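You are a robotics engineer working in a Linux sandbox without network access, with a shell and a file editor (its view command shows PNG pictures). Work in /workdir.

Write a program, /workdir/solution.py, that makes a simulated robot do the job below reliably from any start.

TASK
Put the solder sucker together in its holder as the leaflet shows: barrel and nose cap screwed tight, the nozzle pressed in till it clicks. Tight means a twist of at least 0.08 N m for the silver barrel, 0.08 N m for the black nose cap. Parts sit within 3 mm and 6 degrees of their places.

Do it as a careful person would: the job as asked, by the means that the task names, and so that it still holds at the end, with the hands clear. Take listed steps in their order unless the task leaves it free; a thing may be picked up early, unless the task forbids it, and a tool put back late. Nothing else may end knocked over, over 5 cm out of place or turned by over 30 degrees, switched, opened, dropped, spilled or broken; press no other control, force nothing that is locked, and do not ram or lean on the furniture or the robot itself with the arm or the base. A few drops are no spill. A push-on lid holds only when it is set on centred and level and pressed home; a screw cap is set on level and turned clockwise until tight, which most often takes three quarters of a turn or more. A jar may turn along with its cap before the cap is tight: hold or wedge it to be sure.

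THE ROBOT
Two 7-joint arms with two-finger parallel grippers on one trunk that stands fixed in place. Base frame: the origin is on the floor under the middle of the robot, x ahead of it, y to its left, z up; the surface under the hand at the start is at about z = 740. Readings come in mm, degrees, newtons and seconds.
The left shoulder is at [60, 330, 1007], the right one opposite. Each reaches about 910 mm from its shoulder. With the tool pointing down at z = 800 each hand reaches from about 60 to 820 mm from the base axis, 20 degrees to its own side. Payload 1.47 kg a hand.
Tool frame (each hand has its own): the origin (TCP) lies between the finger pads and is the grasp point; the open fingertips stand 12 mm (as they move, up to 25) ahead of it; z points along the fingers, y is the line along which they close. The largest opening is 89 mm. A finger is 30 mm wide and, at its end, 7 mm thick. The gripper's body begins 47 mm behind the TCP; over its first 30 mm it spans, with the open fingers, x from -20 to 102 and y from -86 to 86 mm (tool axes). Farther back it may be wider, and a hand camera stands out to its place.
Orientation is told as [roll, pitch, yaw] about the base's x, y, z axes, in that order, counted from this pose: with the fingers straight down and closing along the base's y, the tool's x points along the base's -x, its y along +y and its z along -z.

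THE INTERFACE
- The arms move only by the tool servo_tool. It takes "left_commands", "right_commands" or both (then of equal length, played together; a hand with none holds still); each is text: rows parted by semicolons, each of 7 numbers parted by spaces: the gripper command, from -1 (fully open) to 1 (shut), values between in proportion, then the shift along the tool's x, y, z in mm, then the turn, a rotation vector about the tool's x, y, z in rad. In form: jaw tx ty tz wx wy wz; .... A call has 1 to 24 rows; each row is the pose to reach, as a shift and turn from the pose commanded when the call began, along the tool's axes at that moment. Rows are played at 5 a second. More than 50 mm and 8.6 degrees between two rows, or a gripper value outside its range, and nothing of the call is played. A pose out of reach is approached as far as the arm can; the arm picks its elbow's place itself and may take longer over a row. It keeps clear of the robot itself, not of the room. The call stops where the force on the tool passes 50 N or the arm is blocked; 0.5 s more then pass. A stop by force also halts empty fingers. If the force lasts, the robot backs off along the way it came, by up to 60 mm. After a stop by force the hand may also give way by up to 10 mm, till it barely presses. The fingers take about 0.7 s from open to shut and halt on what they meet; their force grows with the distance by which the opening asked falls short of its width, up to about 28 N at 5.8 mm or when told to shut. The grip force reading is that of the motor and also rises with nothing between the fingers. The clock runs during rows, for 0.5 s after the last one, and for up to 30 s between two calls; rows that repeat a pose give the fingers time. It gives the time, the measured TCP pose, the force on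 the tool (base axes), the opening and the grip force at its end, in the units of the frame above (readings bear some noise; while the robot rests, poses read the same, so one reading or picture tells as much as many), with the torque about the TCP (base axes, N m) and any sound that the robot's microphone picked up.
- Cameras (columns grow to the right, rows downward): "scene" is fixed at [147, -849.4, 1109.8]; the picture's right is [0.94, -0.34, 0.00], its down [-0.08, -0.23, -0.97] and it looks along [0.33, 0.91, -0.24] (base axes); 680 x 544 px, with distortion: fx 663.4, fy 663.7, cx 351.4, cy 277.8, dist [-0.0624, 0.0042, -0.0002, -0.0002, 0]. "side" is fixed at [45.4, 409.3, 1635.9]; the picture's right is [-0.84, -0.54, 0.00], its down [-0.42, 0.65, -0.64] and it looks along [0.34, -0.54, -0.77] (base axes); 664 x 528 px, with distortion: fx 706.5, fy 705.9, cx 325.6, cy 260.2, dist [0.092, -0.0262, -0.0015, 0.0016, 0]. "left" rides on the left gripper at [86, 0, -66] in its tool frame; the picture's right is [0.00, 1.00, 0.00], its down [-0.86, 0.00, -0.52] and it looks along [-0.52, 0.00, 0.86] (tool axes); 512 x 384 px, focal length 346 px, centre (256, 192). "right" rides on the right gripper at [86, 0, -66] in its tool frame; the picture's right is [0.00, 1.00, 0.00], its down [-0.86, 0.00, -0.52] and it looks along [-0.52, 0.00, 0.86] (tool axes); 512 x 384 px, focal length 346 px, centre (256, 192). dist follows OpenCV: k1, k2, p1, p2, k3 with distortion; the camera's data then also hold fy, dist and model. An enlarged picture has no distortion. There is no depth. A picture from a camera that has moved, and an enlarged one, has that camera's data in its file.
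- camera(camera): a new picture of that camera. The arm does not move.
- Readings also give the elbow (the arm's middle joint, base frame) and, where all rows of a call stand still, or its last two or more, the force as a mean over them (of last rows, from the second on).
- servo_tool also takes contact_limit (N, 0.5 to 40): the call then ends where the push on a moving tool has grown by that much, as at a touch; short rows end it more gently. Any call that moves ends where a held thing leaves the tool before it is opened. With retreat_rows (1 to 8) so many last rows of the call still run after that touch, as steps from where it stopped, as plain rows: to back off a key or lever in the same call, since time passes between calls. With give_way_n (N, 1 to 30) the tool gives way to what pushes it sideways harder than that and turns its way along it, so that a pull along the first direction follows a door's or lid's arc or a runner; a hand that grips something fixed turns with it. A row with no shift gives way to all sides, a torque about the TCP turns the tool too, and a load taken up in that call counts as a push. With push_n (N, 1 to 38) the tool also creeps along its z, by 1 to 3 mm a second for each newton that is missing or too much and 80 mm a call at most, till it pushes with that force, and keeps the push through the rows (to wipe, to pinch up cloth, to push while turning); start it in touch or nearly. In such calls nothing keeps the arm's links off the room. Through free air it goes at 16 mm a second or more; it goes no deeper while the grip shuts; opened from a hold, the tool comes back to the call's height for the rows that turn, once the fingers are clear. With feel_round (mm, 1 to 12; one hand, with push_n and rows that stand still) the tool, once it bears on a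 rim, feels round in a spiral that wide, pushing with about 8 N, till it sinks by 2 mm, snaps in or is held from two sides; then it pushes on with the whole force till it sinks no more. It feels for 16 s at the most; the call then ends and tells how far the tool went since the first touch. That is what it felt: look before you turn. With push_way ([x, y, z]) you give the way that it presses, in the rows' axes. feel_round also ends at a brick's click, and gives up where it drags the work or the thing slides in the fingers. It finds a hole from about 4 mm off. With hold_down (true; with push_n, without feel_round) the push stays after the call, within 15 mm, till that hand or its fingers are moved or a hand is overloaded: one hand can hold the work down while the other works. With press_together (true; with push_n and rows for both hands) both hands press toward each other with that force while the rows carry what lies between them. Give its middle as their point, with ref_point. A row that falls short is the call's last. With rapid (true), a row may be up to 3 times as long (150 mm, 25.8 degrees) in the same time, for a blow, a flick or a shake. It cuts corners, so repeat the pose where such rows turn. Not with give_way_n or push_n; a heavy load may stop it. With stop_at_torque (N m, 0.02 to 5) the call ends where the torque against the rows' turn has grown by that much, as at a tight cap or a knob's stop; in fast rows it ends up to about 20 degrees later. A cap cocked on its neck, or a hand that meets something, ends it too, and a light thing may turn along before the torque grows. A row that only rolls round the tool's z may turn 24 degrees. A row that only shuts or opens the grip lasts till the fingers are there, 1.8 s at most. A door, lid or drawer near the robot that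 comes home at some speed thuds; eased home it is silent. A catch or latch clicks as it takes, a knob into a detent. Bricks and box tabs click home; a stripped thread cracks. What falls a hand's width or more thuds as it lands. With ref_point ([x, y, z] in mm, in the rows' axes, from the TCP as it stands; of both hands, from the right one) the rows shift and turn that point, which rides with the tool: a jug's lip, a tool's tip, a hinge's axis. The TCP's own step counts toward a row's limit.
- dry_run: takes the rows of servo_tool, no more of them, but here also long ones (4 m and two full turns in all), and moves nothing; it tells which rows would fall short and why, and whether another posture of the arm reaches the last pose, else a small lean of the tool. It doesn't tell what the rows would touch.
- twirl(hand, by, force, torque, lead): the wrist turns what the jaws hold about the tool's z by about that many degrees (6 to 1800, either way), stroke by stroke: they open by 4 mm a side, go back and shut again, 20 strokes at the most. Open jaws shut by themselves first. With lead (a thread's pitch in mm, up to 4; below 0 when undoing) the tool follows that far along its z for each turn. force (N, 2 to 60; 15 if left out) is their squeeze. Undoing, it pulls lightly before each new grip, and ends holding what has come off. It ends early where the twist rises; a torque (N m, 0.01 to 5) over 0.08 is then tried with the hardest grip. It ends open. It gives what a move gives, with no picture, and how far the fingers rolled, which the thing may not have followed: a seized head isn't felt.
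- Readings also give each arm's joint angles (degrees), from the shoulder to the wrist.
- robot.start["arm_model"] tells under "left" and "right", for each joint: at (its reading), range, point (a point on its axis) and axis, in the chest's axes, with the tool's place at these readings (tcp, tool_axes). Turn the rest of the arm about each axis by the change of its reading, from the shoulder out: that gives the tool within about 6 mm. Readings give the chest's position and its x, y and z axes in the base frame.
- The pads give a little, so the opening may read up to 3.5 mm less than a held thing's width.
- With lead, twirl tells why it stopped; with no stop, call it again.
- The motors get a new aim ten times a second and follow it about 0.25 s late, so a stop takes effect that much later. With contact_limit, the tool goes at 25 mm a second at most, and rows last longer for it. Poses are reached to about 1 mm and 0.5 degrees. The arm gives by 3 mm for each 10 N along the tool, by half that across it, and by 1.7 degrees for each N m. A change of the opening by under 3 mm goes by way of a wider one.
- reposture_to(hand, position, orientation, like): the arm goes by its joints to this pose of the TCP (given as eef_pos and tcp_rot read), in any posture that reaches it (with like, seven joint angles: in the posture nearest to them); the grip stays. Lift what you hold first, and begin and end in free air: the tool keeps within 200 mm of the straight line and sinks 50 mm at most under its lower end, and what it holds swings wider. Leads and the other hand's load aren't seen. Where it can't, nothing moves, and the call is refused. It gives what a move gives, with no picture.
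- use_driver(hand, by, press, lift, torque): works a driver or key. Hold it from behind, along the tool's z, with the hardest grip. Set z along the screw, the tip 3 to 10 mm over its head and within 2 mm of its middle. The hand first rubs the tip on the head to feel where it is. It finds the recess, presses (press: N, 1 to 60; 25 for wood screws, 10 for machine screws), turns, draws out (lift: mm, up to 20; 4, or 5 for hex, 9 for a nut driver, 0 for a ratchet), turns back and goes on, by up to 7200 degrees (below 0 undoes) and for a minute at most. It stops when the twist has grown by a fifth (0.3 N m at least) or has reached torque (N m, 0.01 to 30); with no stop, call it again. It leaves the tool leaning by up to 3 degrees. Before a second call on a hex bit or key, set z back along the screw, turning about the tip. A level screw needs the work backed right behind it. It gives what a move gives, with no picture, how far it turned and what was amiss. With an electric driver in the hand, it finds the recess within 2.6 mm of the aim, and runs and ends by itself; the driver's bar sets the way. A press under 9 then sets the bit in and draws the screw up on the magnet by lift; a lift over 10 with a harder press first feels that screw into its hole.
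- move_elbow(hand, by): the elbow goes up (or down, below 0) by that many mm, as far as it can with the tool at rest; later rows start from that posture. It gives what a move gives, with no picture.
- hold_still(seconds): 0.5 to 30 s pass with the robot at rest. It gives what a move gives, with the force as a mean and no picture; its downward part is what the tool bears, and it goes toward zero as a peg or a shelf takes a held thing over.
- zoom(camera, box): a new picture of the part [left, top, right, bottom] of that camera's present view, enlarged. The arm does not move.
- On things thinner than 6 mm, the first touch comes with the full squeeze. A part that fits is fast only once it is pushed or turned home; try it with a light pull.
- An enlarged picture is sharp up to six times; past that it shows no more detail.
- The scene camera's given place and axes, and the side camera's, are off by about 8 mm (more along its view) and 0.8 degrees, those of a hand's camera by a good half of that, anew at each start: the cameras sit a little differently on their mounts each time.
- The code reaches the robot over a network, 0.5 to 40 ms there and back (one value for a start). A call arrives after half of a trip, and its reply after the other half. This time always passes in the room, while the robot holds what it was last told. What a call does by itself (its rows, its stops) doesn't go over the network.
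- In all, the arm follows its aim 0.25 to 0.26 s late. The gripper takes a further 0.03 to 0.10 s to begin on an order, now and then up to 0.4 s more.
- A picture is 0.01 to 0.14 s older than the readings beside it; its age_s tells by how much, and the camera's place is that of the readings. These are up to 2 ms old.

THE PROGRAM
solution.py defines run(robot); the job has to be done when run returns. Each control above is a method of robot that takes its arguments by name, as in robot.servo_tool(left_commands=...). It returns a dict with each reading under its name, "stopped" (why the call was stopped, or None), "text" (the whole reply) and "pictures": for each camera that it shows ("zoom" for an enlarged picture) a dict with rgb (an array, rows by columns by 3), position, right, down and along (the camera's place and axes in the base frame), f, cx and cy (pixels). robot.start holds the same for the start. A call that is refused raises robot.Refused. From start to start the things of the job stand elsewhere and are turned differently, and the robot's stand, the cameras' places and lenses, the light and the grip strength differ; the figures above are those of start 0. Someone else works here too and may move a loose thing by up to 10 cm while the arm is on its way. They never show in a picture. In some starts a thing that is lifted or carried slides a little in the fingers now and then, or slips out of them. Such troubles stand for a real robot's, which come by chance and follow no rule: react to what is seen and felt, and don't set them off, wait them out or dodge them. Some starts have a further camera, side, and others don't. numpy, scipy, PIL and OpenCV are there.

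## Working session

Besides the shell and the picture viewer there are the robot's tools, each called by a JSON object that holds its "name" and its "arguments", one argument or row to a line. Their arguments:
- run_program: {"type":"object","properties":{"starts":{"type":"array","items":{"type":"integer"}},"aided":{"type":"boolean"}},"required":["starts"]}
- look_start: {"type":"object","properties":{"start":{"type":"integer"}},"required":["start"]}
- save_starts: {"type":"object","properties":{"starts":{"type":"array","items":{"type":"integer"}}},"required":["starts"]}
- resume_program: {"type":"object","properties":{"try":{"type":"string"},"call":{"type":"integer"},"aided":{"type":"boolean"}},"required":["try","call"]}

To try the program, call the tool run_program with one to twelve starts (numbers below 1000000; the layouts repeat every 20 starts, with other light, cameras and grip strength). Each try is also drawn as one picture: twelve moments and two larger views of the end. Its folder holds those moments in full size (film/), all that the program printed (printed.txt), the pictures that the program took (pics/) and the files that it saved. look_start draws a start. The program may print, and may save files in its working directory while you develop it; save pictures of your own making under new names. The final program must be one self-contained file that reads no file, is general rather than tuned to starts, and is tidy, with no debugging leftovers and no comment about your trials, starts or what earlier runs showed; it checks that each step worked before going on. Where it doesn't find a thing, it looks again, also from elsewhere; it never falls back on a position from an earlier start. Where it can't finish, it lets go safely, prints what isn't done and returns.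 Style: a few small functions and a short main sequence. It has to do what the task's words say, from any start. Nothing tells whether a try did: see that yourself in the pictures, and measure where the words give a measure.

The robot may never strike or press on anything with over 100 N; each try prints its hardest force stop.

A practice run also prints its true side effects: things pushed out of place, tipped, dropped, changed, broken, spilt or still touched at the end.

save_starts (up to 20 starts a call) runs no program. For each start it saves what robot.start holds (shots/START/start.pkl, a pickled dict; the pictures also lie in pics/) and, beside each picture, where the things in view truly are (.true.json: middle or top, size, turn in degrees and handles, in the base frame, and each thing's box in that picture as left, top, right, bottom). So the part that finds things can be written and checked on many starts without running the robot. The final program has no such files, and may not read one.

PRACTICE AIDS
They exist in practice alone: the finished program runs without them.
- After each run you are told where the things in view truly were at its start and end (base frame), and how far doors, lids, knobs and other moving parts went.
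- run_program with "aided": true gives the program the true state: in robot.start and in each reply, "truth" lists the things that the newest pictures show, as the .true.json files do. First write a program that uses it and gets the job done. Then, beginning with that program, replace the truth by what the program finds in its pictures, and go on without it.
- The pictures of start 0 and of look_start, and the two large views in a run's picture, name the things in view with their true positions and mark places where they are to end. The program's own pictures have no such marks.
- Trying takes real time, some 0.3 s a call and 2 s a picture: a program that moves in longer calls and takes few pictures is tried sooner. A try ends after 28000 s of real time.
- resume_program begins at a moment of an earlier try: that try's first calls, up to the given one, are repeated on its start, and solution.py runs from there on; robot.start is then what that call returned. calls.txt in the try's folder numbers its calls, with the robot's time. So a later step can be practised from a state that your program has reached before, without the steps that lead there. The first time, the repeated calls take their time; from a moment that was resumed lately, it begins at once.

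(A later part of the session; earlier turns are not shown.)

{"name": "run_program", "arguments": {
  "starts": [11,4,13,18,1,6],
  "aided": true
}}

```text
start 11: the program ran to its end; ended at 1748 s after 823 calls; force stops 0; side effects: none; picture: runs/034_start11/film.png
truly, at the start (base frame, mm): blue sucker handle middle [402.0, -84.0, 789.0], turned -59.0 degrees; brass piston middle [356.0, -6.0, 783.0], turned -59.0 degrees; steel spring middle [489.0, 21.0, 760.0], turned 136.0 degrees; yellow filter middle [268.0, -46.0, 771.0], turned 131.0 degrees; silver barrel middle [546.0, -229.0, 777.0], turned 93.0 degrees; black nose cap middle [289.0, -86.0, 774.0], turned -123.0 degrees; white nozzle middle [307.0, -144.0, 774.0], turned -59.0 degrees; silver heat sink middle [445.0, -490.0, 750.0], turned -95.0 degrees; brown flat box left back ear middle [493.0, -576.0, 741.0], turned to 0.0 degrees (shut 90.0, open 0.0); yellow taped transformer middle [325.0, -490.0, 754.0], turned -84.0 degrees; brown flat box left side middle [402.0, -576.0, 741.0], turned to 0.0 degrees (shut 90.0, open 0.0); brown flat box left lid wing middle [583.0, -586.0, 741.0], turned to 0.0 degrees (shut 90.0, open 0.0); sucker parts block middle [331.0, -73.0, 753.0], turned -59.0 degrees; leaflet middle [712.0, -239.0, 873.0], turned -90.0 degrees; brown flat box left front ear middle [307.0, -576.0, 741.0], turned to -0.0 degrees (shut 90.0, open 0.0); brown flat box back wall middle [493.0, -690.0, 741.0], turned to -0.0 degrees (shut 90.0, open 0.0)
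truly, at the end (base frame, mm): blue sucker handle middle [433.0, -200.0, 792.0], turned -90.0 degrees; brass piston middle [434.0, -200.0, 814.0], turned -64.0 degrees; steel spring middle [489.0, 21.0, 760.0], turned 136.0 degrees; yellow filter middle [268.0, -46.0, 771.0], turned 131.0 degrees; silver barrel middle [344.0, -257.0, 750.0], turned -140.0 degrees; black nose cap middle [289.0, -86.0, 774.0], turned -123.0 degrees; white nozzle middle [307.0, -144.0, 774.0], turned -59.0 degrees; silver heat sink middle [445.0, -490.0, 750.0], turned -95.0 degrees; yellow taped transformer middle [325.0, -490.0, 754.0], turned -84.0 degrees; leaflet middle [714.0, -239.0, 873.0], turned -90.0 degrees; brown flat box left side middle [402.0, -576.0, 741.0], turned to 0.0 degrees (shut 90.0, open 0.0); brown flat box left back ear middle [493.0, -576.0, 741.0], turned to 0.0 degrees (shut 90.0, open 0.0); brown flat box left front ear middle [307.0, -576.0, 741.0], turned to -0.0 degrees (shut 90.0, open 0.0)
truly, parts that move: brown flat box left back ear turns from 90 (shut) to 0 (open) degrees: 0 at the start, 0 to 0 on the way, 0 at the end; brown flat box left side turns from 90 (shut) to 0 (open) degrees: 0 at the start, 0 to 0 on the way, 0 at the end; brown flat box left lid wing turns from 90 (shut) to 0 (open) degrees: 0 at the start, 0 to 0 on the way, 0 at the end; brown flat box left front ear turns from 90 (shut) to 0 (open) degrees: -0 at the start, -0 to -0 on the way, -0 at the end; brown flat box back wall turns from 90 (shut) to 0 (open) degrees: -0 at the start, -0 to -0 on the way, -0 at the end
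A try at the handle failed: the right hand did not get to [403. -83. 833.]: out of reach
A try at the barrel failed: sabotage
A try at the barrel failed: the fingers closed to 0.0 mm on the barrel
A try at the barrel failed: the barrel does not get tight
A try at the barrel failed: the fingers closed to 0.0 mm on the barrel
A try at the barrel failed: the barrel does not get tight
A try at the barrel failed: the fingers closed to 0.4 mm on the barrel
Not put in: barrel, spring, filter, cap, nozzle; the barrel could not be put in

start 4: the program ran to its end; ended at 2151 s after 997 calls; force stops 0; side effects: none; picture: runs/034_start4/film.png
truly, at the start (base frame, mm): blue sucker handle middle [554.0, 74.0, 789.0], turned -90.0 degrees; brass piston middle [556.0, 164.0, 783.0], turned -90.0 degrees; steel spring middle [594.0, -12.0, 760.0], turned 144.0 degrees; yellow filter middle [430.0, 119.0, 771.0], turned 56.0 degrees; silver barrel middle [313.0, 8.0, 777.0], turned -176.0 degrees; black nose cap middle [513.0, 161.0, 774.0], turned -77.0 degrees; white nozzle middle [442.0, 72.0, 774.0], turned -90.0 degrees; sucker parts block middle [500.0, 120.0, 753.0], turned -90.0 degrees; yellow taped transformer middle [375.0, -340.0, 754.0], turned -84.0 degrees; silver heat sink middle [495.0, -340.0, 750.0], turned -95.0 degrees; leaflet middle [771.0, 83.0, 873.0], turned -89.0 degrees
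truly, at the end (base frame, mm): blue sucker handle middle [483.0, -50.0, 792.0], turned -91.0 degrees; brass piston middle [485.0, -50.0, 814.0], turned -90.0 degrees; steel spring middle [485.0, -49.0, 872.0], turned 171.0 degrees; yellow filter middle [484.0, -50.0, 897.0], turned 86.0 degrees; silver barrel middle [485.0, -50.0, 866.0], turned 105.0 degrees; black nose cap middle [485.0, -50.0, 903.0], turned -78.0 degrees; white nozzle middle [485.0, -50.0, 919.0], turned -90.0 degrees; yellow taped transformer middle [375.0, -340.0, 754.0], turned -84.0 degrees; silver heat sink middle [495.0, -340.0, 750.0], turned -95.0 degrees; brown flat box left side middle [451.0, -426.0, 741.0], turned to 0.0 degrees (shut 90.0, open 0.0); brown flat box left front ear middle [357.0, -426.0, 741.0], turned to -0.0 degrees (shut 90.0, open 0.0); brown flat box left back ear middle [542.0, -426.0, 741.0], turned to 0.0 degrees (shut 90.0, open 0.0); brown flat box middle [451.0, -540.0, 741.0], turned -90.0 degrees; brown flat box front wall middle [360.0, -540.0, 741.0], turned to -0.0 degrees (shut 90.0, open 0.0); brown flat box wall top middle [334.0, -540.0, 741.0], turned to -0.0 degrees (shut 90.0, open 0.0); brown flat box back wall middle [543.0, -540.0, 741.0], turned to -0.0 degrees (shut 90.0, open 0.0)
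truly, parts that move: brown flat box left side turns from 90 (shut) to 0 (open) degrees: 0 at the start, 0 to 0 on the way, 0 at the end; brown flat box left front ear turns from 90 (shut) to 0 (open) degrees: -0 at the start, -0 to -0 on the way, -0 at the end; brown flat box left back ear turns from 90 (shut) to 0 (open) degrees: 0 at the start, 0 to 0 on the way, 0 at the end; brown flat box back wall turns from 90 (shut) to 0 (open) degrees: -0 at the start, -0 to -0 on the way, -0 at the end; brown flat box left lid wing turns from 90 (shut) to 0 (open) degrees: 0 at the start, 0 to 0 on the way, 0 at the end; brown flat box inner wall turns from 90 (shut) to 0 (open) degrees: 0 at the start, 0 to 0 on the way, 0 at the end; brown flat box front wall turns from 90 (shut) to 0 (open) degrees: -0 at the start, -0 to -0 on the way, -0 at the end; brown flat box wall top turns from 90 (shut) to 0 (open) degrees: -0 at the start, -0 to -0 on the way, -0 at the end
A try at the barrel failed: sabotage
A try at the barrel failed: the barrel does not get tight
A try at the barrel failed: the fingers closed to 0.0 mm on the barrel
A try at the barrel failed: the barrel does not get tight
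A try at the barrel failed: the fingers closed to 0.2 mm on the barrel

start 13: the program ran to its end; ended at 1753 s after 695 calls; force stops 0; side effects: none; picture: runs/034_start13/film.png
truly, at the start (base frame, mm): blue sucker handle middle [502.0, 59.0, 789.0], turned -94.0 degrees; brass piston middle [509.0, 150.0, 783.0], turned -94.0 degrees; steel spring middle [541.0, -117.0, 760.0], turned -150.0 degrees; yellow filter middle [483.0, 106.0, 771.0], turned -116.0 degrees; silver barrel middle [593.0, 164.0, 777.0], turned 132.0 degrees; black nose cap middle [393.0, 112.0, 774.0], turned -94.0 degrees; white nozzle middle [390.0, 65.0, 774.0], turned -94.0 degrees; sucker parts block middle [451.0, 109.0, 753.0], turned -94.0 degrees; leaflet middle [719.0, -86.0, 873.0], turned -90.0 degrees; silver heat sink middle [495.0, -340.0, 750.0], turned -95.0 degrees; yellow taped transformer middle [375.0, -340.0, 754.0], turned -84.0 degrees; brown flat box left side middle [451.0, -426.0, 741.0], turned to 0.0 degrees (shut 90.0, open 0.0); brown flat box left front ear middle [357.0, -426.0, 741.0], turned to -0.0 degrees (shut 90.0, open 0.0); brown flat box left back ear middle [542.0, -426.0, 741.0], turned to 0.0 degrees (shut 90.0, open 0.0)
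truly, at the end (base frame, mm): blue sucker handle middle [483.0, -50.0, 792.0], turned -92.0 degrees; brass piston middle [485.0, -51.0, 814.0], turned -130.0 degrees; steel spring middle [541.0, -117.0, 760.0], turned -150.0 degrees; yellow filter middle [483.0, 106.0, 771.0], turned -116.0 degrees; silver barrel middle [486.0, -50.0, 865.0], turned 166.0 degrees; black nose cap middle [393.0, 112.0, 774.0], turned -94.0 degrees; white nozzle middle [390.0, 65.0, 774.0], turned -94.0 degrees; yellow taped transformer middle [375.0, -340.0, 754.0], turned -84.0 degrees; silver heat sink middle [495.0, -340.0, 750.0], turned -95.0 degrees; brown flat box left side middle [451.0, -426.0, 741.0], turned to 0.0 degrees (shut 90.0, open 0.0); brown flat box left front ear middle [357.0, -426.0, 741.0], turned to -0.0 degrees (shut 90.0, open 0.0); brown flat box left back ear middle [542.0, -426.0, 741.0], turned to 0.0 degrees (shut 90.0, open 0.0); brown flat box middle [451.0, -540.0, 741.0], turned -90.0 degrees; brown flat box front wall middle [360.0, -540.0, 741.0], turned to -0.0 degrees (shut 90.0, open 0.0); brown flat box wall top middle [334.0, -540.0, 741.0], turned to -0.0 degrees (shut 90.0, open 0.0); brown flat box back wall middle [543.0, -540.0, 741.0], turned to -0.0 degrees (shut 90.0, open 0.0)
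truly, parts that move: brown flat box left side turns from 90 (shut) to 0 (open) degrees: 0 at the start, 0 to 0 on the way, 0 at the end; brown flat box left front ear turns from 90 (shut) to 0 (open) degrees: -0 at the start, -0 to -0 on the way, -0 at the end; brown flat box left back ear turns from 90 (shut) to 0 (open) degrees: 0 at the start, 0 to 0 on the way, 0 at the end; brown flat box front wall turns from 90 (shut) to 0 (open) degrees: -0 at the start, -0 to -0 on the way, -0 at the end; brown flat box wall top turns from 90 (shut) to 0 (open) degrees: -0 at the start, -0 to -0 on the way, -0 at the end; brown flat box back wall turns from 90 (shut) to 0 (open) degrees: -0 at the start, -0 to -0 on the way, -0 at the end; brown flat box left lid wing turns from 90 (shut) to 0 (open) degrees: 0 at the start, 0 to 0 on the way, 0 at the end
A try at the barrel failed: sabotage
A try at the barrel failed: the barrel does not get tight
A try at the barrel failed: the fingers closed to 0.0 mm on the barrel
A try at the barrel failed: the barrel does not get tight
A try at the barrel failed: the fingers closed to 0.0 mm on the barrel
A try at the barrel failed: the barrel does not get tight
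Not put in: barrel, spring, filter, cap, nozzle; the barrel could not be put in

start 18: the program ran to its end; ended at 1801 s after 708 calls; force stops 1, the hardest at 50 N; side effects: none; picture: runs/034_start18/film.png
truly, at the start (base frame, mm): blue sucker handle middle [504.0, -84.0, 789.0], turned -78.0 degrees; brass piston middle [486.0, 5.0, 783.0], turned -78.0 degrees; steel spring middle [279.0, -129.0, 760.0], turned -110.0 degrees; yellow filter middle [373.0, -64.0, 771.0], turned 37.0 degrees; silver barrel middle [565.0, -110.0, 777.0], turned 112.0 degrees; black nose cap middle [434.0, -102.0, 774.0], turned -75.0 degrees; white nozzle middle [395.0, -110.0, 774.0], turned -78.0 degrees; silver heat sink middle [445.0, -490.0, 750.0], turned -95.0 degrees; yellow taped transformer middle [325.0, -490.0, 754.0], turned -84.0 degrees; brown flat box left back ear middle [492.0, -576.0, 741.0], turned to 0.0 degrees (shut 90.0, open 0.0); brown flat box left side middle [401.0, -576.0, 741.0], turned to 0.0 degrees (shut 90.0, open 0.0); brown flat box left lid wing middle [582.0, -586.0, 741.0], turned to 0.0 degrees (shut 90.0, open 0.0); brown flat box left front ear middle [307.0, -576.0, 741.0], turned to -0.0 degrees (shut 90.0, open 0.0); sucker parts block middle [441.0, -51.0, 753.0], turned -78.0 degrees; brown flat box back wall middle [493.0, -690.0, 741.0], turned to -0.0 degrees (shut 90.0, open 0.0); brown flat box middle [401.0, -690.0, 741.0], turned -90.0 degrees
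truly, at the end (base frame, mm): blue sucker handle middle [434.0, -200.0, 792.0], turned -91.0 degrees; brass piston middle [436.0, -200.0, 814.0], turned -106.0 degrees; steel spring middle [279.0, -129.0, 760.0], turned -110.0 degrees; yellow filter middle [373.0, -64.0, 771.0], turned 37.0 degrees; silver barrel middle [435.0, -201.0, 865.0], turned -163.0 degrees; black nose cap middle [434.0, -102.0, 774.0], turned -75.0 degrees; white nozzle middle [395.0, -110.0, 774.0], turned -78.0 degrees; silver heat sink middle [445.0, -490.0, 750.0], turned -95.0 degrees; yellow taped transformer middle [325.0, -490.0, 754.0], turned -84.0 degrees; brown flat box left side middle [401.0, -576.0, 741.0], turned to 0.0 degrees (shut 90.0, open 0.0); brown flat box left back ear middle [492.0, -576.0, 741.0], turned to 0.0 degrees (shut 90.0, open 0.0); brown flat box left front ear middle [307.0, -576.0, 741.0], turned to -0.0 degrees (shut 90.0, open 0.0); brown flat box left lid wing middle [582.0, -586.0, 741.0], turned to 0.0 degrees (shut 90.0, open 0.0)
truly, parts that move: brown flat box left back ear turns from 90 (shut) to 0 (open) degrees: 0 at the start, 0 to 0 on the way, 0 at the end; brown flat box left side turns from 90 (shut) to 0 (open) degrees: 0 at the start, 0 to 0 on the way, 0 at the end; brown flat box left lid wing turns from 90 (shut) to 0 (open) degrees: 0 at the start, 0 to 0 on the way, 0 at the end; brown flat box left front ear turns from 90 (shut) to 0 (open) degrees: -0 at the start, -0 to -0 on the way, -0 at the end; brown flat box back wall turns from 90 (shut) to 0 (open) degrees: -0 at the start, -0 to -0 on the way, -0 at the end; brown flat box front wall turns from 90 (shut) to 0 (open) degrees: -0 at the start, -0 to -0 on the way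, -0 at the end
A try at the barrel failed: sabotage
A try at the barrel failed: the barrel does not get tight
A try at the barrel failed: the fingers closed to 0.0 mm on the barrel
A try at the barrel failed: the barrel does not get tight
A try at the barrel failed: the barrel does not get tight
Not put in: barrel, spring, filter, cap, nozzle; the barrel could not be put in

start 1: the program ran to its end; ended at 2131 s after 1263 calls; force stops 0; side effects: none; picture: runs/034_start1/film.png
truly, at the start (base frame, mm): blue sucker handle middle [485.0, 59.0, 789.0], turned -99.0 degrees; brass piston middle [500.0, 148.0, 783.0], turned -99.0 degrees; steel spring middle [362.0, -85.0, 760.0], turned 89.0 degrees; yellow filter middle [388.0, 169.0, 771.0], turned -99.0 degrees; silver barrel middle [552.0, 148.0, 777.0], turned -176.0 degrees; black nose cap middle [381.0, 121.0, 774.0], turned -99.0 degrees; white nozzle middle [373.0, 74.0, 774.0], turned -99.0 degrees; sucker parts block middle [438.0, 112.0, 753.0], turned -99.0 degrees; leaflet middle [706.0, -19.0, 873.0], turned -99.0 degrees; silver heat sink middle [445.0, -340.0, 750.0], turned -95.0 degrees; yellow taped transformer middle [325.0, -340.0, 754.0], turned -84.0 degrees; brown flat box left back ear middle [492.0, -426.0, 741.0], turned to 0.0 degrees (shut 90.0, open 0.0); brown flat box left side middle [401.0, -426.0, 741.0], turned to 0.0 degrees (shut 90.0, open 0.0); brown flat box left front ear middle [307.0, -426.0, 741.0], turned to -0.0 degrees (shut 90.0, open 0.0); brown flat box left lid wing middle [582.0, -436.0, 741.0], turned to 0.0 degrees (shut 90.0, open 0.0)
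truly, at the end (base frame, mm): blue sucker handle middle [433.0, -50.0, 792.0], turned -90.0 degrees; brass piston middle [436.0, -50.0, 814.0], turned -101.0 degrees; steel spring middle [436.0, -49.0, 872.0], turned 3.0 degrees; yellow filter middle [436.0, -50.0, 897.0], turned -63.0 degrees; silver barrel middle [435.0, -50.0, 866.0], turned -176.0 degrees; black nose cap middle [435.0, -50.0, 903.0], turned -143.0 degrees; white nozzle middle [435.0, -50.0, 919.0], turned -99.0 degrees; silver heat sink middle [445.0, -340.0, 750.0], turned -95.0 degrees; yellow taped transformer middle [325.0, -340.0, 754.0], turned -84.0 degrees; brown flat box left side middle [401.0, -426.0, 741.0], turned to 0.0 degrees (shut 90.0, open 0.0); brown flat box left back ear middle [492.0, -426.0, 741.0], turned to 0.0 degrees (shut 90.0, open 0.0); brown flat box left front ear middle [307.0, -426.0, 741.0], turned to -0.0 degrees (shut 90.0, open 0.0); brown flat box left lid wing middle [582.0, -436.0, 741.0], turned to 0.0 degrees (shut 90.0, open 0.0); brown flat box middle [401.0, -540.0, 741.0], turned -90.0 degrees; brown flat box back wall middle [493.0, -540.0, 741.0], turned to -0.0 degrees (shut 90.0, open 0.0); brown flat box front wall middle [310.0, -540.0, 741.0], turned to -0.0 degrees (shut 90.0, open 0.0)
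truly, parts that move: brown flat box left back ear turns from 90 (shut) to 0 (open) degrees: 0 at the start, 0 to 0 on the way, 0 at the end; brown flat box left side turns from 90 (shut) to 0 (open) degrees: 0 at the start, 0 to 0 on the way, 0 at the end; brown flat box left front ear turns from 90 (shut) to 0 (open) degrees: -0 at the start, -0 to -0 on the way, -0 at the end; brown flat box left lid wing turns from 90 (shut) to 0 (open) degrees: 0 at the start, 0 to 0 on the way, 0 at the end; brown flat box back wall turns from 90 (shut) to 0 (open) degrees: -0 at the start, -0 to -0 on the way, -0 at the end; brown flat box front wall turns from 90 (shut) to 0 (open) degrees: -0 at the start, -0 to -0 on the way, -0 at the end
A try at the handle failed: sabotage
A try at the handle failed: the handle does not go in
A try at the handle failed: the right hand did not get to [423.  60. 886.]: out of reach
A try at the handle failed: the right hand did not get to [423.  60. 887.]: out of reach
A try at the spring failed: sabotage
A try at the spring failed: the fingers have met something
A try at the filter failed: sabotage

start 6: the program ran to its end; ended at 1597 s after 836 calls; force stops 0; side effects: none; picture: runs/034_start6/film.png
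truly, at the start (base frame, mm): blue sucker handle middle [550.0, 69.0, 789.0], turned -87.0 degrees; brass piston middle [546.0, 160.0, 783.0], turned -87.0 degrees; steel spring middle [304.0, -14.0, 760.0], turned 129.0 degrees; yellow filter middle [503.0, 170.0, 771.0], turned -75.0 degrees; silver barrel middle [645.0, -95.0, 777.0], turned -87.0 degrees; black nose cap middle [472.0, 91.0, 774.0], turned -13.0 degrees; white nozzle middle [438.0, 61.0, 774.0], turned -87.0 degrees; sucker parts block middle [493.0, 112.0, 753.0], turned -87.0 degrees; yellow taped transformer middle [375.0, -340.0, 754.0], turned -84.0 degrees; silver heat sink middle [495.0, -340.0, 750.0], turned -95.0 degrees; brown flat box left front ear middle [357.0, -426.0, 741.0], turned to -0.0 degrees (shut 90.0, open 0.0)
truly, at the end (base frame, mm): blue sucker handle middle [483.0, -50.0, 792.0], turned -90.0 degrees; brass piston middle [533.0, 37.0, 765.0], turned 119.0 degrees; steel spring middle [304.0, -14.0, 760.0], turned 129.0 degrees; yellow filter middle [503.0, 169.0, 771.0], turned -75.0 degrees; silver barrel middle [645.0, -95.0, 777.0], turned -87.0 degrees; black nose cap middle [472.0, 90.0, 774.0], turned -13.0 degrees; white nozzle middle [438.0, 60.0, 774.0], turned -87.0 degrees; yellow taped transformer middle [375.0, -340.0, 754.0], turned -84.0 degrees; silver heat sink middle [495.0, -340.0, 750.0], turned -95.0 degrees; brown flat box left side middle [451.0, -426.0, 741.0], turned to 0.0 degrees (shut 90.0, open 0.0); brown flat box left front ear middle [357.0, -426.0, 741.0], turned to -0.0 degrees (shut 90.0, open 0.0); brown flat box left back ear middle [543.0, -426.0, 741.0], turned to 0.0 degrees (shut 90.0, open 0.0); brown flat box middle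 [452.0, -540.0, 741.0], turned -90.0 degrees; brown flat box front wall middle [360.0, -540.0, 741.0], turned to -0.0 degrees (shut 90.0, open 0.0); brown flat box wall top middle [334.0, -540.0, 741.0], turned to -0.0 degrees (shut 90.0, open 0.0); brown flat box back wall middle [543.0, -540.0, 741.0], turned to -0.0 degrees (shut 90.0, open 0.0)
truly, parts that move: brown flat box left front ear turns from 90 (shut) to 0 (open) degrees: -0 at the start, -0 to -0 on the way, -0 at the end; brown flat box left side turns from 90 (shut) to 0 (open) degrees: 0 at the start, 0 to 0 on the way, 0 at the end; brown flat box left back ear turns from 90 (shut) to 0 (open) degrees: 0 at the start, 0 to 0 on the way, 0 at the end; brown flat box front wall turns from 90 (shut) to 0 (open) degrees: -0 at the start, -0 to -0 on the way, -0 at the end; brown flat box wall top turns from 90 (shut) to 0 (open) degrees: -0 at the start, -0 to -0 on the way, -0 at the end; brown flat box back wall turns from 90 (shut) to 0 (open) degrees: -0 at the start, -0 to -0 on the way, -0 at the end; brown flat box left lid wing turns from 90 (shut) to 0 (open) degrees: 0 at the start, 0 to 0 on the way, 0 at the end; brown flat box inner wall turns from 90 (shut) to 0 (open) degrees: 0 at the start, 0 to 0 on the way, 0 at the end
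A try at the piston failed: sabotage
A try at the piston failed: the piston was not found
A try at the piston failed: the piston was not found
A try at the piston failed: the piston was not found
A try at the piston failed: the piston was not found
A try at the piston failed: the piston was not found
Not put in: piston, barrel, spring, filter, cap, nozzle; the piston could not be put in
```

```bash
cd /workdir; grep -nE "twirl|>>|SABOT|fit barrel|loose|REFUSED|stopped|thud" runs/034_start13/o.txt | cut -c1-200 | head -24; echo; grep -nE -B12 -A2 -m1 "gap 0\.[0-9] " runs/034_start13/c.txt | cut -c1-230
```

```text
14:  loose {'handle': [503, 58, 745], 'piston': [509, 150, 745], 'barrel': [593, 164, 740], 'spring': [540, -116, 740], 'filter': [484, 108, 766], 'cap': [394, 114, 766], 'nozzle': [390, 66, 760]}
22:  fit barrel 0.49 foot [593.5  163.33 739.29] axis [0. 0.] yaw 0.0 | moved [ 0.5  -0.17 -0.71] top [ 0.5  -0.17 -0.71] pics [22, 23]
23:  SABOTAGE barrel drop
24:>> A try at the barrel failed: sabotage
32:  loose {'barrel': [560, 104, 750], 'spring': [540, -116, 740], 'filter': [484, 108, 766], 'cap': [394, 114, 766], 'nozzle': [389, 63, 760]}
33:  fit barrel 0.07 foot [482.87 -49.46 830.62] axis [ 1.55 -0.09] yaw -1.8 | moved [-1.63  0.42  2.89] top [0.42 0.29 2.86] pics [24, 25]
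34:  fit barrel 0.42 foot [582.02 174.66 750.18] axis [-16.94 -54.73] yaw 72.9 | moved [ 0.68 -0.72  0.5 ] top [ 1.15 -0.5   0.5 ] pics [26, 27, 28]
36:  fit barrel 0.52 foot [484.14 -48.73 867.3 ] axis [-0.84 -0.37] yaw 0.6 | moved [-0.97  0.63  0.79] top [-1.63  0.43  0.78] pics [29, 30, 31]
38:#380 t665.4 twirl left n1 {'by': 1260, 'force': 20, 'torque': 0.15, 'lead': 1} -> [482.9, -49.2, 906.3] [0.1, -1.1, -10.5] F[1.0, -0.5, -0.3] T[0.02, 0.02, -0.01] gap 28.9 0.0 fingers rolled: 1090.
39:#381 t732.7 twirl left n1 {'by': 1260, 'force': 20, 'torque': 0.15, 'lead': 1} -> [482.2, -49.6, 908.3] [0.6, -1.1, -51.1] F[-0.7, -0.6, -0.3] T[-0.01, 0.0, 0.02] gap 28.9 0.0 fingers rolled: 1120.
40:#382 t800.0 twirl left n1 {'by': 1260, 'force': 20, 'torque': 0.15, 'lead': 1} -> [483.0, -49.7, 909.5] [0.8, -1.0, -51.5] F[-0.3, -0.4, 0.5] T[0.0, -0.02, 0.04] gap 28.9 0.0 fingers rolled: 1080.0
41:>> A try at the barrel failed: the barrel does not get tight
49:  loose {'barrel': [518, 114, 776], 'spring': [539, -116, 740], 'filter': [482, 106, 766], 'cap': [394, 116, 766], 'nozzle': [388, 64, 760]}
50:  fit barrel 0.42 foot [484.43 -49.35 826.98] axis [ 0.17 -0.34] yaw -0.9 | moved [ 0.31  0.95 -2.03] top [ 1.33  0.96 -2.03] pics [35, 36]
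51:  fit barrel 0.38 foot [484.58 -49.95 902.39] axis [-0.17  0.34] yaw -0.9 | moved [-0.07  0.16 -0.4 ] top [-0.07  0.16 -0.4 ] pics [37, 38]
52:>> A try at the barrel failed: the fingers closed to 0.0 mm on the barrel
60:  loose {'barrel': [515, 114, 776], 'spring': [539, -116, 740], 'filter': [485, 108, 766], 'cap': [394, 114, 766], 'nozzle': [390, 66, 760]}
61:  fit barrel 0.42 foot [484.47 -49.14 827.84] axis [ 0.1  -0.33] yaw -1.2 | moved [ 0.36  1.16 -1.17] top [ 1.28  1.18 -1.18] pics [39, 40]
62:#533 t1125.5 twirl right n1 {'by': 1260, 'force': 20, 'torque': 0.15, 'lead': 1} -> [485.0, -51.3, 908.7] [-0.1, -0.1, 59.3] F[0.5, 0.6, -0.1] T[0.01, 0.03, 0.02] gap 28.4 0.1 fingers rolled: 1200.
63:#534 t1193.7 twirl right n1 {'by': 1260, 'force': 20, 'torque': 0.15, 'lead': 1} -> [484.2, -51.8, 909.4] [0.2, 0.1, 59.0] F[-0.6, -0.6, -1.3] T[0.0, 0.01, -0.01] gap 28.4 0.1 fingers rolled: 1080.
64:#535 t1262.0 twirl right n1 {'by': 1260, 'force': 20, 'torque': 0.15, 'lead': 1} -> [485.1, -51.0, 910.3] [-0.1, 0.3, 58.4] F[1.2, 0.0, 0.1] T[0.01, 0.01, 0.01] gap 28.4 0.2 fingers rolled: 1080.0 
65:>> A try at the barrel failed: the barrel does not get tight
76:  loose {'barrel': [484, -90, 766], 'spring': [539, -116, 740], 'filter': [480, 106, 766], 'cap': [392, 114, 766], 'nozzle': [388, 63, 760]}
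77:  fit barrel 0.43 foot [484.93 -49.9  828.09] axis [-0.13 -0.33] yaw -0.3 | moved [ 0.77  0.37 -6.93] top [ 1.39  0.38 -6.93] pics [41, 42]

328-#452 t913.3 servo_tool right n3 {} -> [485.9, -50.0, 859.4] [0.6, 0.0, 0.3] F[0.9, -0.2, 17.8] T[-0.01, 0.02, 0.03] gap 18.3 24.8  [-99.9, -22.6, 129.5, 116.3, 23.1, 51.0, -163.4]
329-#453 t915.4 servo_tool right n8 {} -> [484.0, -50.8, 1049.8] [0.2, 0.6, 0.3] F[0.1, 0.9, 0.1] T[0.0, -0.03, 0.01] gap 18.3 24.3  [-94.1, -10.4, 122.0, 96.0, 9.5, 79.0, -153.8]
330-#454 t917.9 servo_tool right n10 {} -> [428.3, -359.7, 1100.2] [-0.2, 0.3, -45.3] F[-0.6, 0.2, -0.9] T[0.02, -0.01, 0.0] gap 18.3 25.1  [-117.1, 36.0, 132.7, 113.9, -25.4, 92.4, -114.0]
331-#455 t919.5 servo_tool right n5 {} -> [431.0, -449.2, 1099.7] [-0.2, 0.0, -45.3] F[1.4, 1.2, -0.5] T[-0.04, -0.02, 0.01] gap 18.3 24.2  [-119.5, 38.6, 126.1, 110.3, -30.4, 94.3, -123.7]
332-#456 t924.8 servo_tool right n24 {} -> [430.9, -449.9, 1100.2] [-0.2, -21.9, 151.5] F[-0.5, 0.2, 0.1] T[-0.02, 0.01, 0.02] gap 18.3 25.1  [-143.4, -4.1, 120.6, 90.8, 5.9, 108.9, 6.0]
333-#457 t927.7 servo_tool right n12 {} -> [429.3, -450.5, 1100.4] [-0.4, -29.9, 90.3] F[-0.6, 0.1, -0.5] T[0.0, -0.01, 0.0] gap 18.3 24.6  [-149.8, 13.6, 123.4, 105.1, 15.8, 95.0, 65.0]
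334-#458 t930.9 servo_tool right n13 {} -> [481.1, -25.8, 1070.8] [122.2, -89.6, -32.5] F[-0.4, -0.1, -0.9] T[0.01, -0.02, 0.0] gap 18.3 24.9  [-120.4, -3.8, 128.4, 130.4, 98.0, 86.1, 47.4]
335-#459 t932.6 servo_tool left n4 {} -> [430.0, 450.3, 1099.9] [0.3, -30.0, -90.2] F[0.3, 0.3, -0.4] T[0.01, 0.03, -0.03] gap 30.4 0.0  [21.0, -10.7, -49.6, 104.8, 18.5, 96.0, 62.5]
336-#460 t935.3 servo_tool left n11 {} -> [481.4, 101.9, 1070.1] [-41.7, -89.4, -48.6] F[0.9, 0.7, -0.5] T[0.02, -0.01, -0.03] gap 30.4 0.1  [37.3, 2.6, -40.8, 130.6, 88.4, 93.6, 47.7]
337-#461 t937.7 servo_tool left n3 {'contact_limit': 4} -> [481.1, 66.6, 1071.0] [33.8, -89.7, -124.2] F[-1.5, -0.3, 0.5] T[-0.01, 0.0, -0.03] gap 30.4 0.0  [39.8, 2.4, -37.7, 130.7, 92.1, 89.5, 47.3]
338-#462 t940.0 servo_tool left n3 {'contact_limit': 4} -> [481.6, 32.4, 1070.9] [35.6, -89.7, -126.0] F[-0.3, 0.9, -0.3] T[0.0, -0.02, 0.01] gap 30.4 0.1  [42.0, 3.1, -34.7, 129.9, 95.8, 85.9, 47.3]
339-#463 t941.5 servo_tool left n4 {} -> [481.6, 32.4, 1070.9] [35.2, -89.7, -125.5] F[-0.5, 0.6, -0.3] T[-0.01, -0.01, 0.03] gap 16.6 0.0  [42.0, 3.1, -34.7, 129.9, 95.8, 85.9, 47.3]
340:#464 t943.0 servo_tool left n4 {} -> [481.6, 32.4, 1070.9] [35.6, -89.7, -125.9] F[0.9, -0.5, 0.6] T[-0.05, 0.02, 0.03] gap 0.0 19.7  [42.0, 3.1, -34.7, 129.9, 95.8, 85.9, 47.3]
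341-#465 t944.7 servo_tool left n4 {} -> [481.6, 32.4, 1070.9] [35.5, -89.7, -125.8] F[0.2, -1.0, -0.8] T[-0.01, 0.03, 0.02] gap 30.9 0.0  [42.0, 3.1, -34.7, 129.9, 95.8, 85.9, 47.3]
342-#466 t947.9 servo_tool left n13 {} -> [431.7, 449.8, 1101.8] [-0.3, -29.9, -90.0] F[-0.3, 0.1, 0.5] T[0.0, 0.01, 0.0] gap 30.9 0.0  [23.3, -10.1, -51.6, 103.8, 18.4, 96.7, 62.9]
```

```bash
cd /workdir; grep -nE -B3 -A1 "stopped in|50 N" runs/034_start18/c.txt | cut -c1-330 | head -20; echo; grep -nE "fit handle|>>" runs/034_start11/o.txt | head -5 | cut -c1-200; grep -nE "^#(8[5-9]|9[0-9]|10[0-2]) " runs/034_start11/c.txt | cut -c1-260
```

```text
441-#630 t1470.4 servo_tool right n4 {} -> [435.4, -199.4, 885.8] [0.5, -0.5, -0.2] F[0.4, 0.0, 0.0] T[0.0, -0.01, -0.01] gap 18.4 5.1 hardest press of base, trunk or arm so far: 36 N [-80.8, 33.8, 104.3, 137.4, -39.2, 58.1, -130.6]
442-#631 t1471.9 servo_tool right n4 {} -> [435.4, -199.4, 885.7] [0.5, -0.5, -0.2] F[-0.1, 0.9, -0.2] T[-0.05, 0.0, 0.05] gap 18.4 25.1 hardest press of base, trunk or arm so far: 36 N [-80.8, 33.8, 104.3, 137.4, -39.2, 58.0, -130.6]
443-#632 t1473.7 servo_tool right n6 {} -> [434.8, -199.2, 914.6] [0.0, -0.3, -0.2] F[0.1, -0.2, -0.1] T[0.02, -0.02, -0.01] gap 18.4 24.1 hardest press of base, trunk or arm so far: 36 N [-82.9, 35.3, 109.3, 134.8, -37.7, 63.8, -130.7]
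444:#633 t1474.8 servo_tool right n4 {} -> [438.7, -197.5, 877.9] [-0.1, -0.2, -0.2] F[0.2, -0.1, 1.8] T[-0.02, 0.05, 0.01] gap 18.4 24.7 hardest press of base, trunk or arm so far: 36 N stops so far: 1, the hardest at 50 N stopped in row 3 (right hand): the force on the tool passed its limit at 50 N (the readings are from after
445:#634 t1476.7 servo_tool right n7 {} -> [437.4, -196.6, 1059.2] [0.0, -0.3, -0.2] F[-0.5, -0.7, 0.2] T[0.01, 0.01, 0.01] gap 18.4 24.9 hardest press of base, trunk or arm so far: 36 N stops so far: 1, the hardest at 50 N [-84.8, 36.4, 123.2, 116.1, -30.0, 86.2, -133.3]
446:#635 t1479.1 servo_tool right n9 {} -> [429.7, -360.5, 1100.2] [0.0, -0.2, -45.2] F[0.4, 0.1, -0.2] T[0.02, -0.02, 0.01] gap 18.4 24.6 hardest press of base, trunk or arm so far: 36 N stops so far: 1, the hardest at 50 N [-109.1, 41.7, 130.0, 113.4, -31.0, 95.4, -108.9]
447:#636 t1481.4 servo_tool right n9 {} -> [435.0, -199.1, 1022.6] [0.3, -0.5, -0.1] F[-0.1, -0.4, -0.5] T[-0.01, 0.0, 0.01] gap 18.4 25.0 hardest press of base, trunk or arm so far: 36 N stops so far: 1, the hardest at 50 N [-85.5, 38.5, 121.5, 122.4, -32.6, 81.2, -132.0]
448:#637 t1487.5 servo_tool right n6 {'contact_limit': 5} -> [435.2, -199.0, 892.8] [0.7, -0.3, -0.1] F[-0.1, -0.1, -0.3] T[-0.05, 0.01, -0.02] gap 18.4 25.0 hardest press of base, trunk or arm so far: 36 N stops so far: 1, the hardest at 50 N [-80.6, 35.9, 105.2, 136.6, -40.1, 60.4, -129.8]
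449:#638 t1489.1 servo_tool right n5 {'contact_limit': 3} -> [435.9, -198.9, 885.7] [0.6, -0.4, -0.2] F[-0.5, -0.4, 1.9] T[-0.04, -0.02, -0.01] gap 18.4 25.0 hardest press of base, trunk or arm so far: 36 N stops so far: 1, the hardest at 50 N [-79.7, 35.6, 103.6, 137.0, -40.6, 59.1, -129.6]
450:#639 t1490.2 servo_tool right n3 {} -> [435.8, -198.9, 885.7] [0.7, -0.4, -0.1] F[-0.2, -0.5, 2.1] T[0.01, -0.02, 0.03] gap 18.4 24.8 hardest press of base, trunk or arm so far: 36 N stops so far: 1, the hardest at 50 N [-79.7, 35.6, 103.7, 137.0, -40.6, 59.2, -129.6]
451:#640 t1491.3 servo_tool right n3 {} -> [435.7, -198.9, 885.7] [0.7, -0.3, -0.1] F[-0.4, -0.3, -0.4] T[0.0, 0.01, -0.01] gap 18.4 24.8 hardest press of base, trunk or arm so far: 36 N stops so far: 1, the hardest at 50 N [-79.7, 35.6, 103.7, 137.0, -40.6, 59.2, -129.6]
452:#641 t1492.5 servo_tool right n3 {} -> [435.8, -198.9, 885.7] [0.7, -0.3, -0.1] F[-0.5, -1.1, 0.4] T[-0.01, 0.0, 0.0] gap 18.4 24.6 hardest press of base, trunk or arm so far: 36 N stops so far: 1, the hardest at 50 N [-79.7, 35.6, 103.7, 137.0, -40.6, 59.2, -129.6]
453:#642 t1494.0 servo_tool right n4 {} -> [435.8, -198.9, 885.7] [0.7, -0.3, -0.2] F[0.3, 0.1, 0.0] T[0.03, 0.01, 0.0] gap 31.2 0.1 hardest press of base, trunk or arm so far: 36 N stops so far: 1, the hardest at 50 N [-79.7, 35.6, 103.7, 137.0, -40.6, 59.2, -129.6]
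454:#643 t1495.8 servo_tool right n6 {} -> [435.6, -199.6, 930.5] [0.7, -0.3, -0.2] F[-1.0, -0.6, -0.6] T[0.02, 0.02, 0.01] gap 31.2 0.0 hardest press of base, trunk or arm so far: 36 N stops so far: 1, the hardest at 50 N [-83.7, 37.3, 111.5, 133.4, -37.5, 66.6, -130.8]
455:#644 t1497.5 servo_tool right n6 {} -> [436.1, -199.4, 1060.6] [0.7, -0.3, -0.1] F[0.2, -1.2, -0.4] T[-0.01, -0.02, 0.02] gap 31.2 0.0 hardest press of base, trunk or arm so far: 36 N stops so far: 1, the hardest at 50 N [-84.7, 38.0, 123.5, 116.4, -30.7, 86.6, -133.0]
456:#645 t1499.9 servo_tool right n9 {} -> [428.4, -359.3, 1099.0] [0.2, -0.1, -45.0] F[0.1, -0.1, 0.6] T[0.0, 0.0, 0.03] gap 31.2 0.0 hardest press of base, trunk or arm so far: 36 N stops so far: 1, the hardest at 50 N [-108.6, 42.5, 130.0, 113.8, -31.4, 95.5, -108.4]
457:#646 t1501.6 servo_tool right n4 {} -> [428.5, -359.3, 1099.0] [0.2, -0.1, -45.0] F[-0.6, 0.4, 0.4] T[0.0, 0.0, 0.0] gap 88.6 0.1 hardest press of base, trunk or arm so far: 36 N stops so far: 1, the hardest at 50 N [-108.6, 42.5, 130.0, 113.8, -31.4, 95.5, -108.4]
458:#647 t1502.4 reposture_to right n1 {'position': [430, -360, 1100], 'orientation': [0, 0, -45]} -> [429.7, -359.7, 1100.1] [0.2, -0.1, -45.0] F[0.1, -0.1, -0.8] T[0.01, 0.02, 0.0] gap 88.6 0.1 hardest press of base, trunk or arm so far: 36 N stops so far: 1, the hardest at 50 N [-106.0, 44.3, 129.2, 113.2, -33.1, 96.9, -106.9
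459:#648 t1504.0 servo_tool left n5 {} -> [430.8, 359.7, 1099.6] [0.0, -30.0, -90.2] F[-0.5, 0.2, 0.5] T[-0.01, -0.02, 0.01] gap 88.8 0.0 hardest press of base, trunk or arm so far: 36 N stops so far: 1, the hardest at 50 N [24.0, -20.0, -38.5, 114.4, 16.9, 88.3, 76.3]
460:#649 t1508.8 reposture_to left n1 {'position': [430, 360, 1100], 'orientation': [0, 0, 45]} -> [429.5, 359.5, 1100.2] [-0.2, 0.0, 45.0] F[0.0, -0.7, -0.3] T[-0.02, 0.02, 0.0] gap 88.8 0.0 hardest press of base, trunk or arm so far: 36 N stops so far: 1, the hardest at 50 N [-107.3, 43.2, 129.4, 113.3, -32.1, 96.2, -107.9]

21:  fit handle 0.48 foot [403.05 -83.41 744.8 ] axis [-0.02  0.06] yaw 32.4 | moved [ 0.02  0.04 -0.04] top [ 0.01 -0.01 -0.04] pics [4, 5, 6]
25:>> A try at the handle failed: the right hand did not get to [403. -83. 833.]: out of reach
36:  fit handle 0.05 foot [ 433.83 -200.09  750.64] axis [ 0.08 -0.07] yaw -1.2 | moved [-0.76  0.16  2.95] top [-0.64  0.06  2.95] pics [7, 8]
37:  fit handle 0.49 foot [403.07 -83.52 744.73] axis [-0.01  0.09] yaw 32.3 | moved [-0.01  0.02 -0.04] top [ 0.    0.   -0.04] pics [9, 10, 11]
38:  fit handle 0.42 foot [ 435.21 -202.99  798.08] axis [-0.35 -0.01] yaw -1.6 | moved [ 0.17 -0.28  1.25] top [-0.59 -0.13  1.25] pics [12, 13, 14]
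33:#85 t78.4 servo_tool left n11 {} -> [429.7, 362.0, 1096.2] [-0.4, 0.1, 44.9] F[-0.3, 0.2, 0.2] T[-0.02, 0.0, 0.03] gap 88.9 0.1  [-106.2, 44.9, 128.9, 113.9, -33.4, 96.5, -107.1]
34:#86 t79.1 reposture_to left n1 {'position': [430, 360, 1100], 'orientation': [0, 0, 45]} -> [429.8, 359.7, 1099.8] [-0.3, 0.1, 44.8] F[-0.3, 0.0, 0.8] T[-0.01, -0.01, -0.02] gap 88.9 0.1  [-107.6, 43.0, 129.4, 113.4, -31.8, 96.0, -108.3]
35:#87 t81.4 servo_tool right n9 {} -> [429.9, -360.6, 1099.2] [0.4, 0.2, -45.0] F[0.2, -0.2, 0.7] T[0.01, -0.04, 0.0] gap 88.8 0.0  [-106.1, 44.5, 129.0, 113.3, -33.0, 96.7, -107.0]
36:#88 t82.2 reposture_to right n1 {'position': [430, -360, 1100], 'orientation': [0, 0, -45]} -> [429.8, -360.8, 1100.0] [-0.2, 0.0, -45.0] F[0.3, 0.3, -0.4] T[0.02, 0.01, 0.01] gap 88.8 0.0  [-107.3, 42.8, 129.3, 113.1, -32.0, 96.4, -108.1]
37:#89 t88.3 servo_tool left n13 {} -> [355.5, -14.4, 915.4] [0.2, 0.0, 0.1] F[0.1, -0.9, 0.8] T[-0.02, -0.04, 0.0] gap 88.9 0.0  [-57.1, -2.0, 106.1, 125.2, 2.1, 54.5, -132.1]
38:#91 t90.0 servo_tool left n6 {} -> [355.1, -13.9, 1059.7] [0.1, 0.0, 0.2] F[0.3, -0.7, 1.2] T[0.01, -0.04, -0.03] gap 88.9 0.0  [-58.6, 13.5, 115.2, 107.0, -12.5, 79.2, -120.2]
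39:#92 t92.9 servo_tool left n12 {} -> [431.7, 358.0, 1102.8] [0.1, -0.1, 45.1] F[0.1, 0.4, 0.1] T[-0.03, 0.0, 0.0] gap 88.9 0.1  [-101.7, 46.6, 128.3, 111.9, -35.4, 99.4, -104.3]
40:#93 t93.7 reposture_to left n1 {'position': [430, 360, 1100], 'orientation': [0, 0, 45]} -> [430.4, 360.4, 1100.1] [0.2, -0.1, 45.0] F[0.1, -0.5, 0.3] T[0.01, 0.0, -0.01] gap 88.9 0.0  [-106.9, 42.9, 129.1, 113.0, -32.3, 96.5, -107.8]
41:#94 t97.4 servo_tool left n16 {} -> [306.2, -144.5, 919.9] [-0.2, 0.0, 0.2] F[-0.3, 0.3, 0.2] T[-0.03, -0.01, 0.04] gap 88.9 0.0  [-74.4, -21.0, 131.4, 106.0, 18.0, 60.9, -129.8]
42:#96 t98.8 servo_tool left n4 {} -> [300.5, -202.6, 877.5] [-0.1, 0.1, -0.2] F[-0.9, 0.5, -0.6] T[0.01, 0.0, -0.01] gap 88.9 0.1  [-79.4, -34.1, 136.6, 95.3, 26.2, 61.2, -130.9]
43:#98 t100.3 servo_tool left n5 {} -> [323.3, -91.8, 872.0] [0.2, -0.1, -0.1] F[0.7, 0.2, -0.6] T[-0.02, -0.01, -0.02] gap 88.9 0.1  [-74.2, -18.0, 129.4, 118.4, 17.5, 51.4, -134.7]
44:#100 t103.1 servo_tool left n11 {} -> [312.4, -151.4, 947.0] [-0.2, -0.1, 59.9] F[-0.4, -0.9, 0.4] T[-0.02, 0.0, -0.02] gap 88.9 0.0  [-67.1, -25.9, 120.2, 100.7, 24.0, 67.4, -74.0]
45:#102 t106.1 servo_tool left n12 {} -> [290.3, -113.7, 873.5] [0.0, 19.9, 120.2] F[-0.3, -0.2, 0.3] T[0.0, -0.01, 0.0] gap 88.9 0.2  [-37.1, -19.5, 101.3, 135.3, 40.4, 25.5, -26.0]
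```

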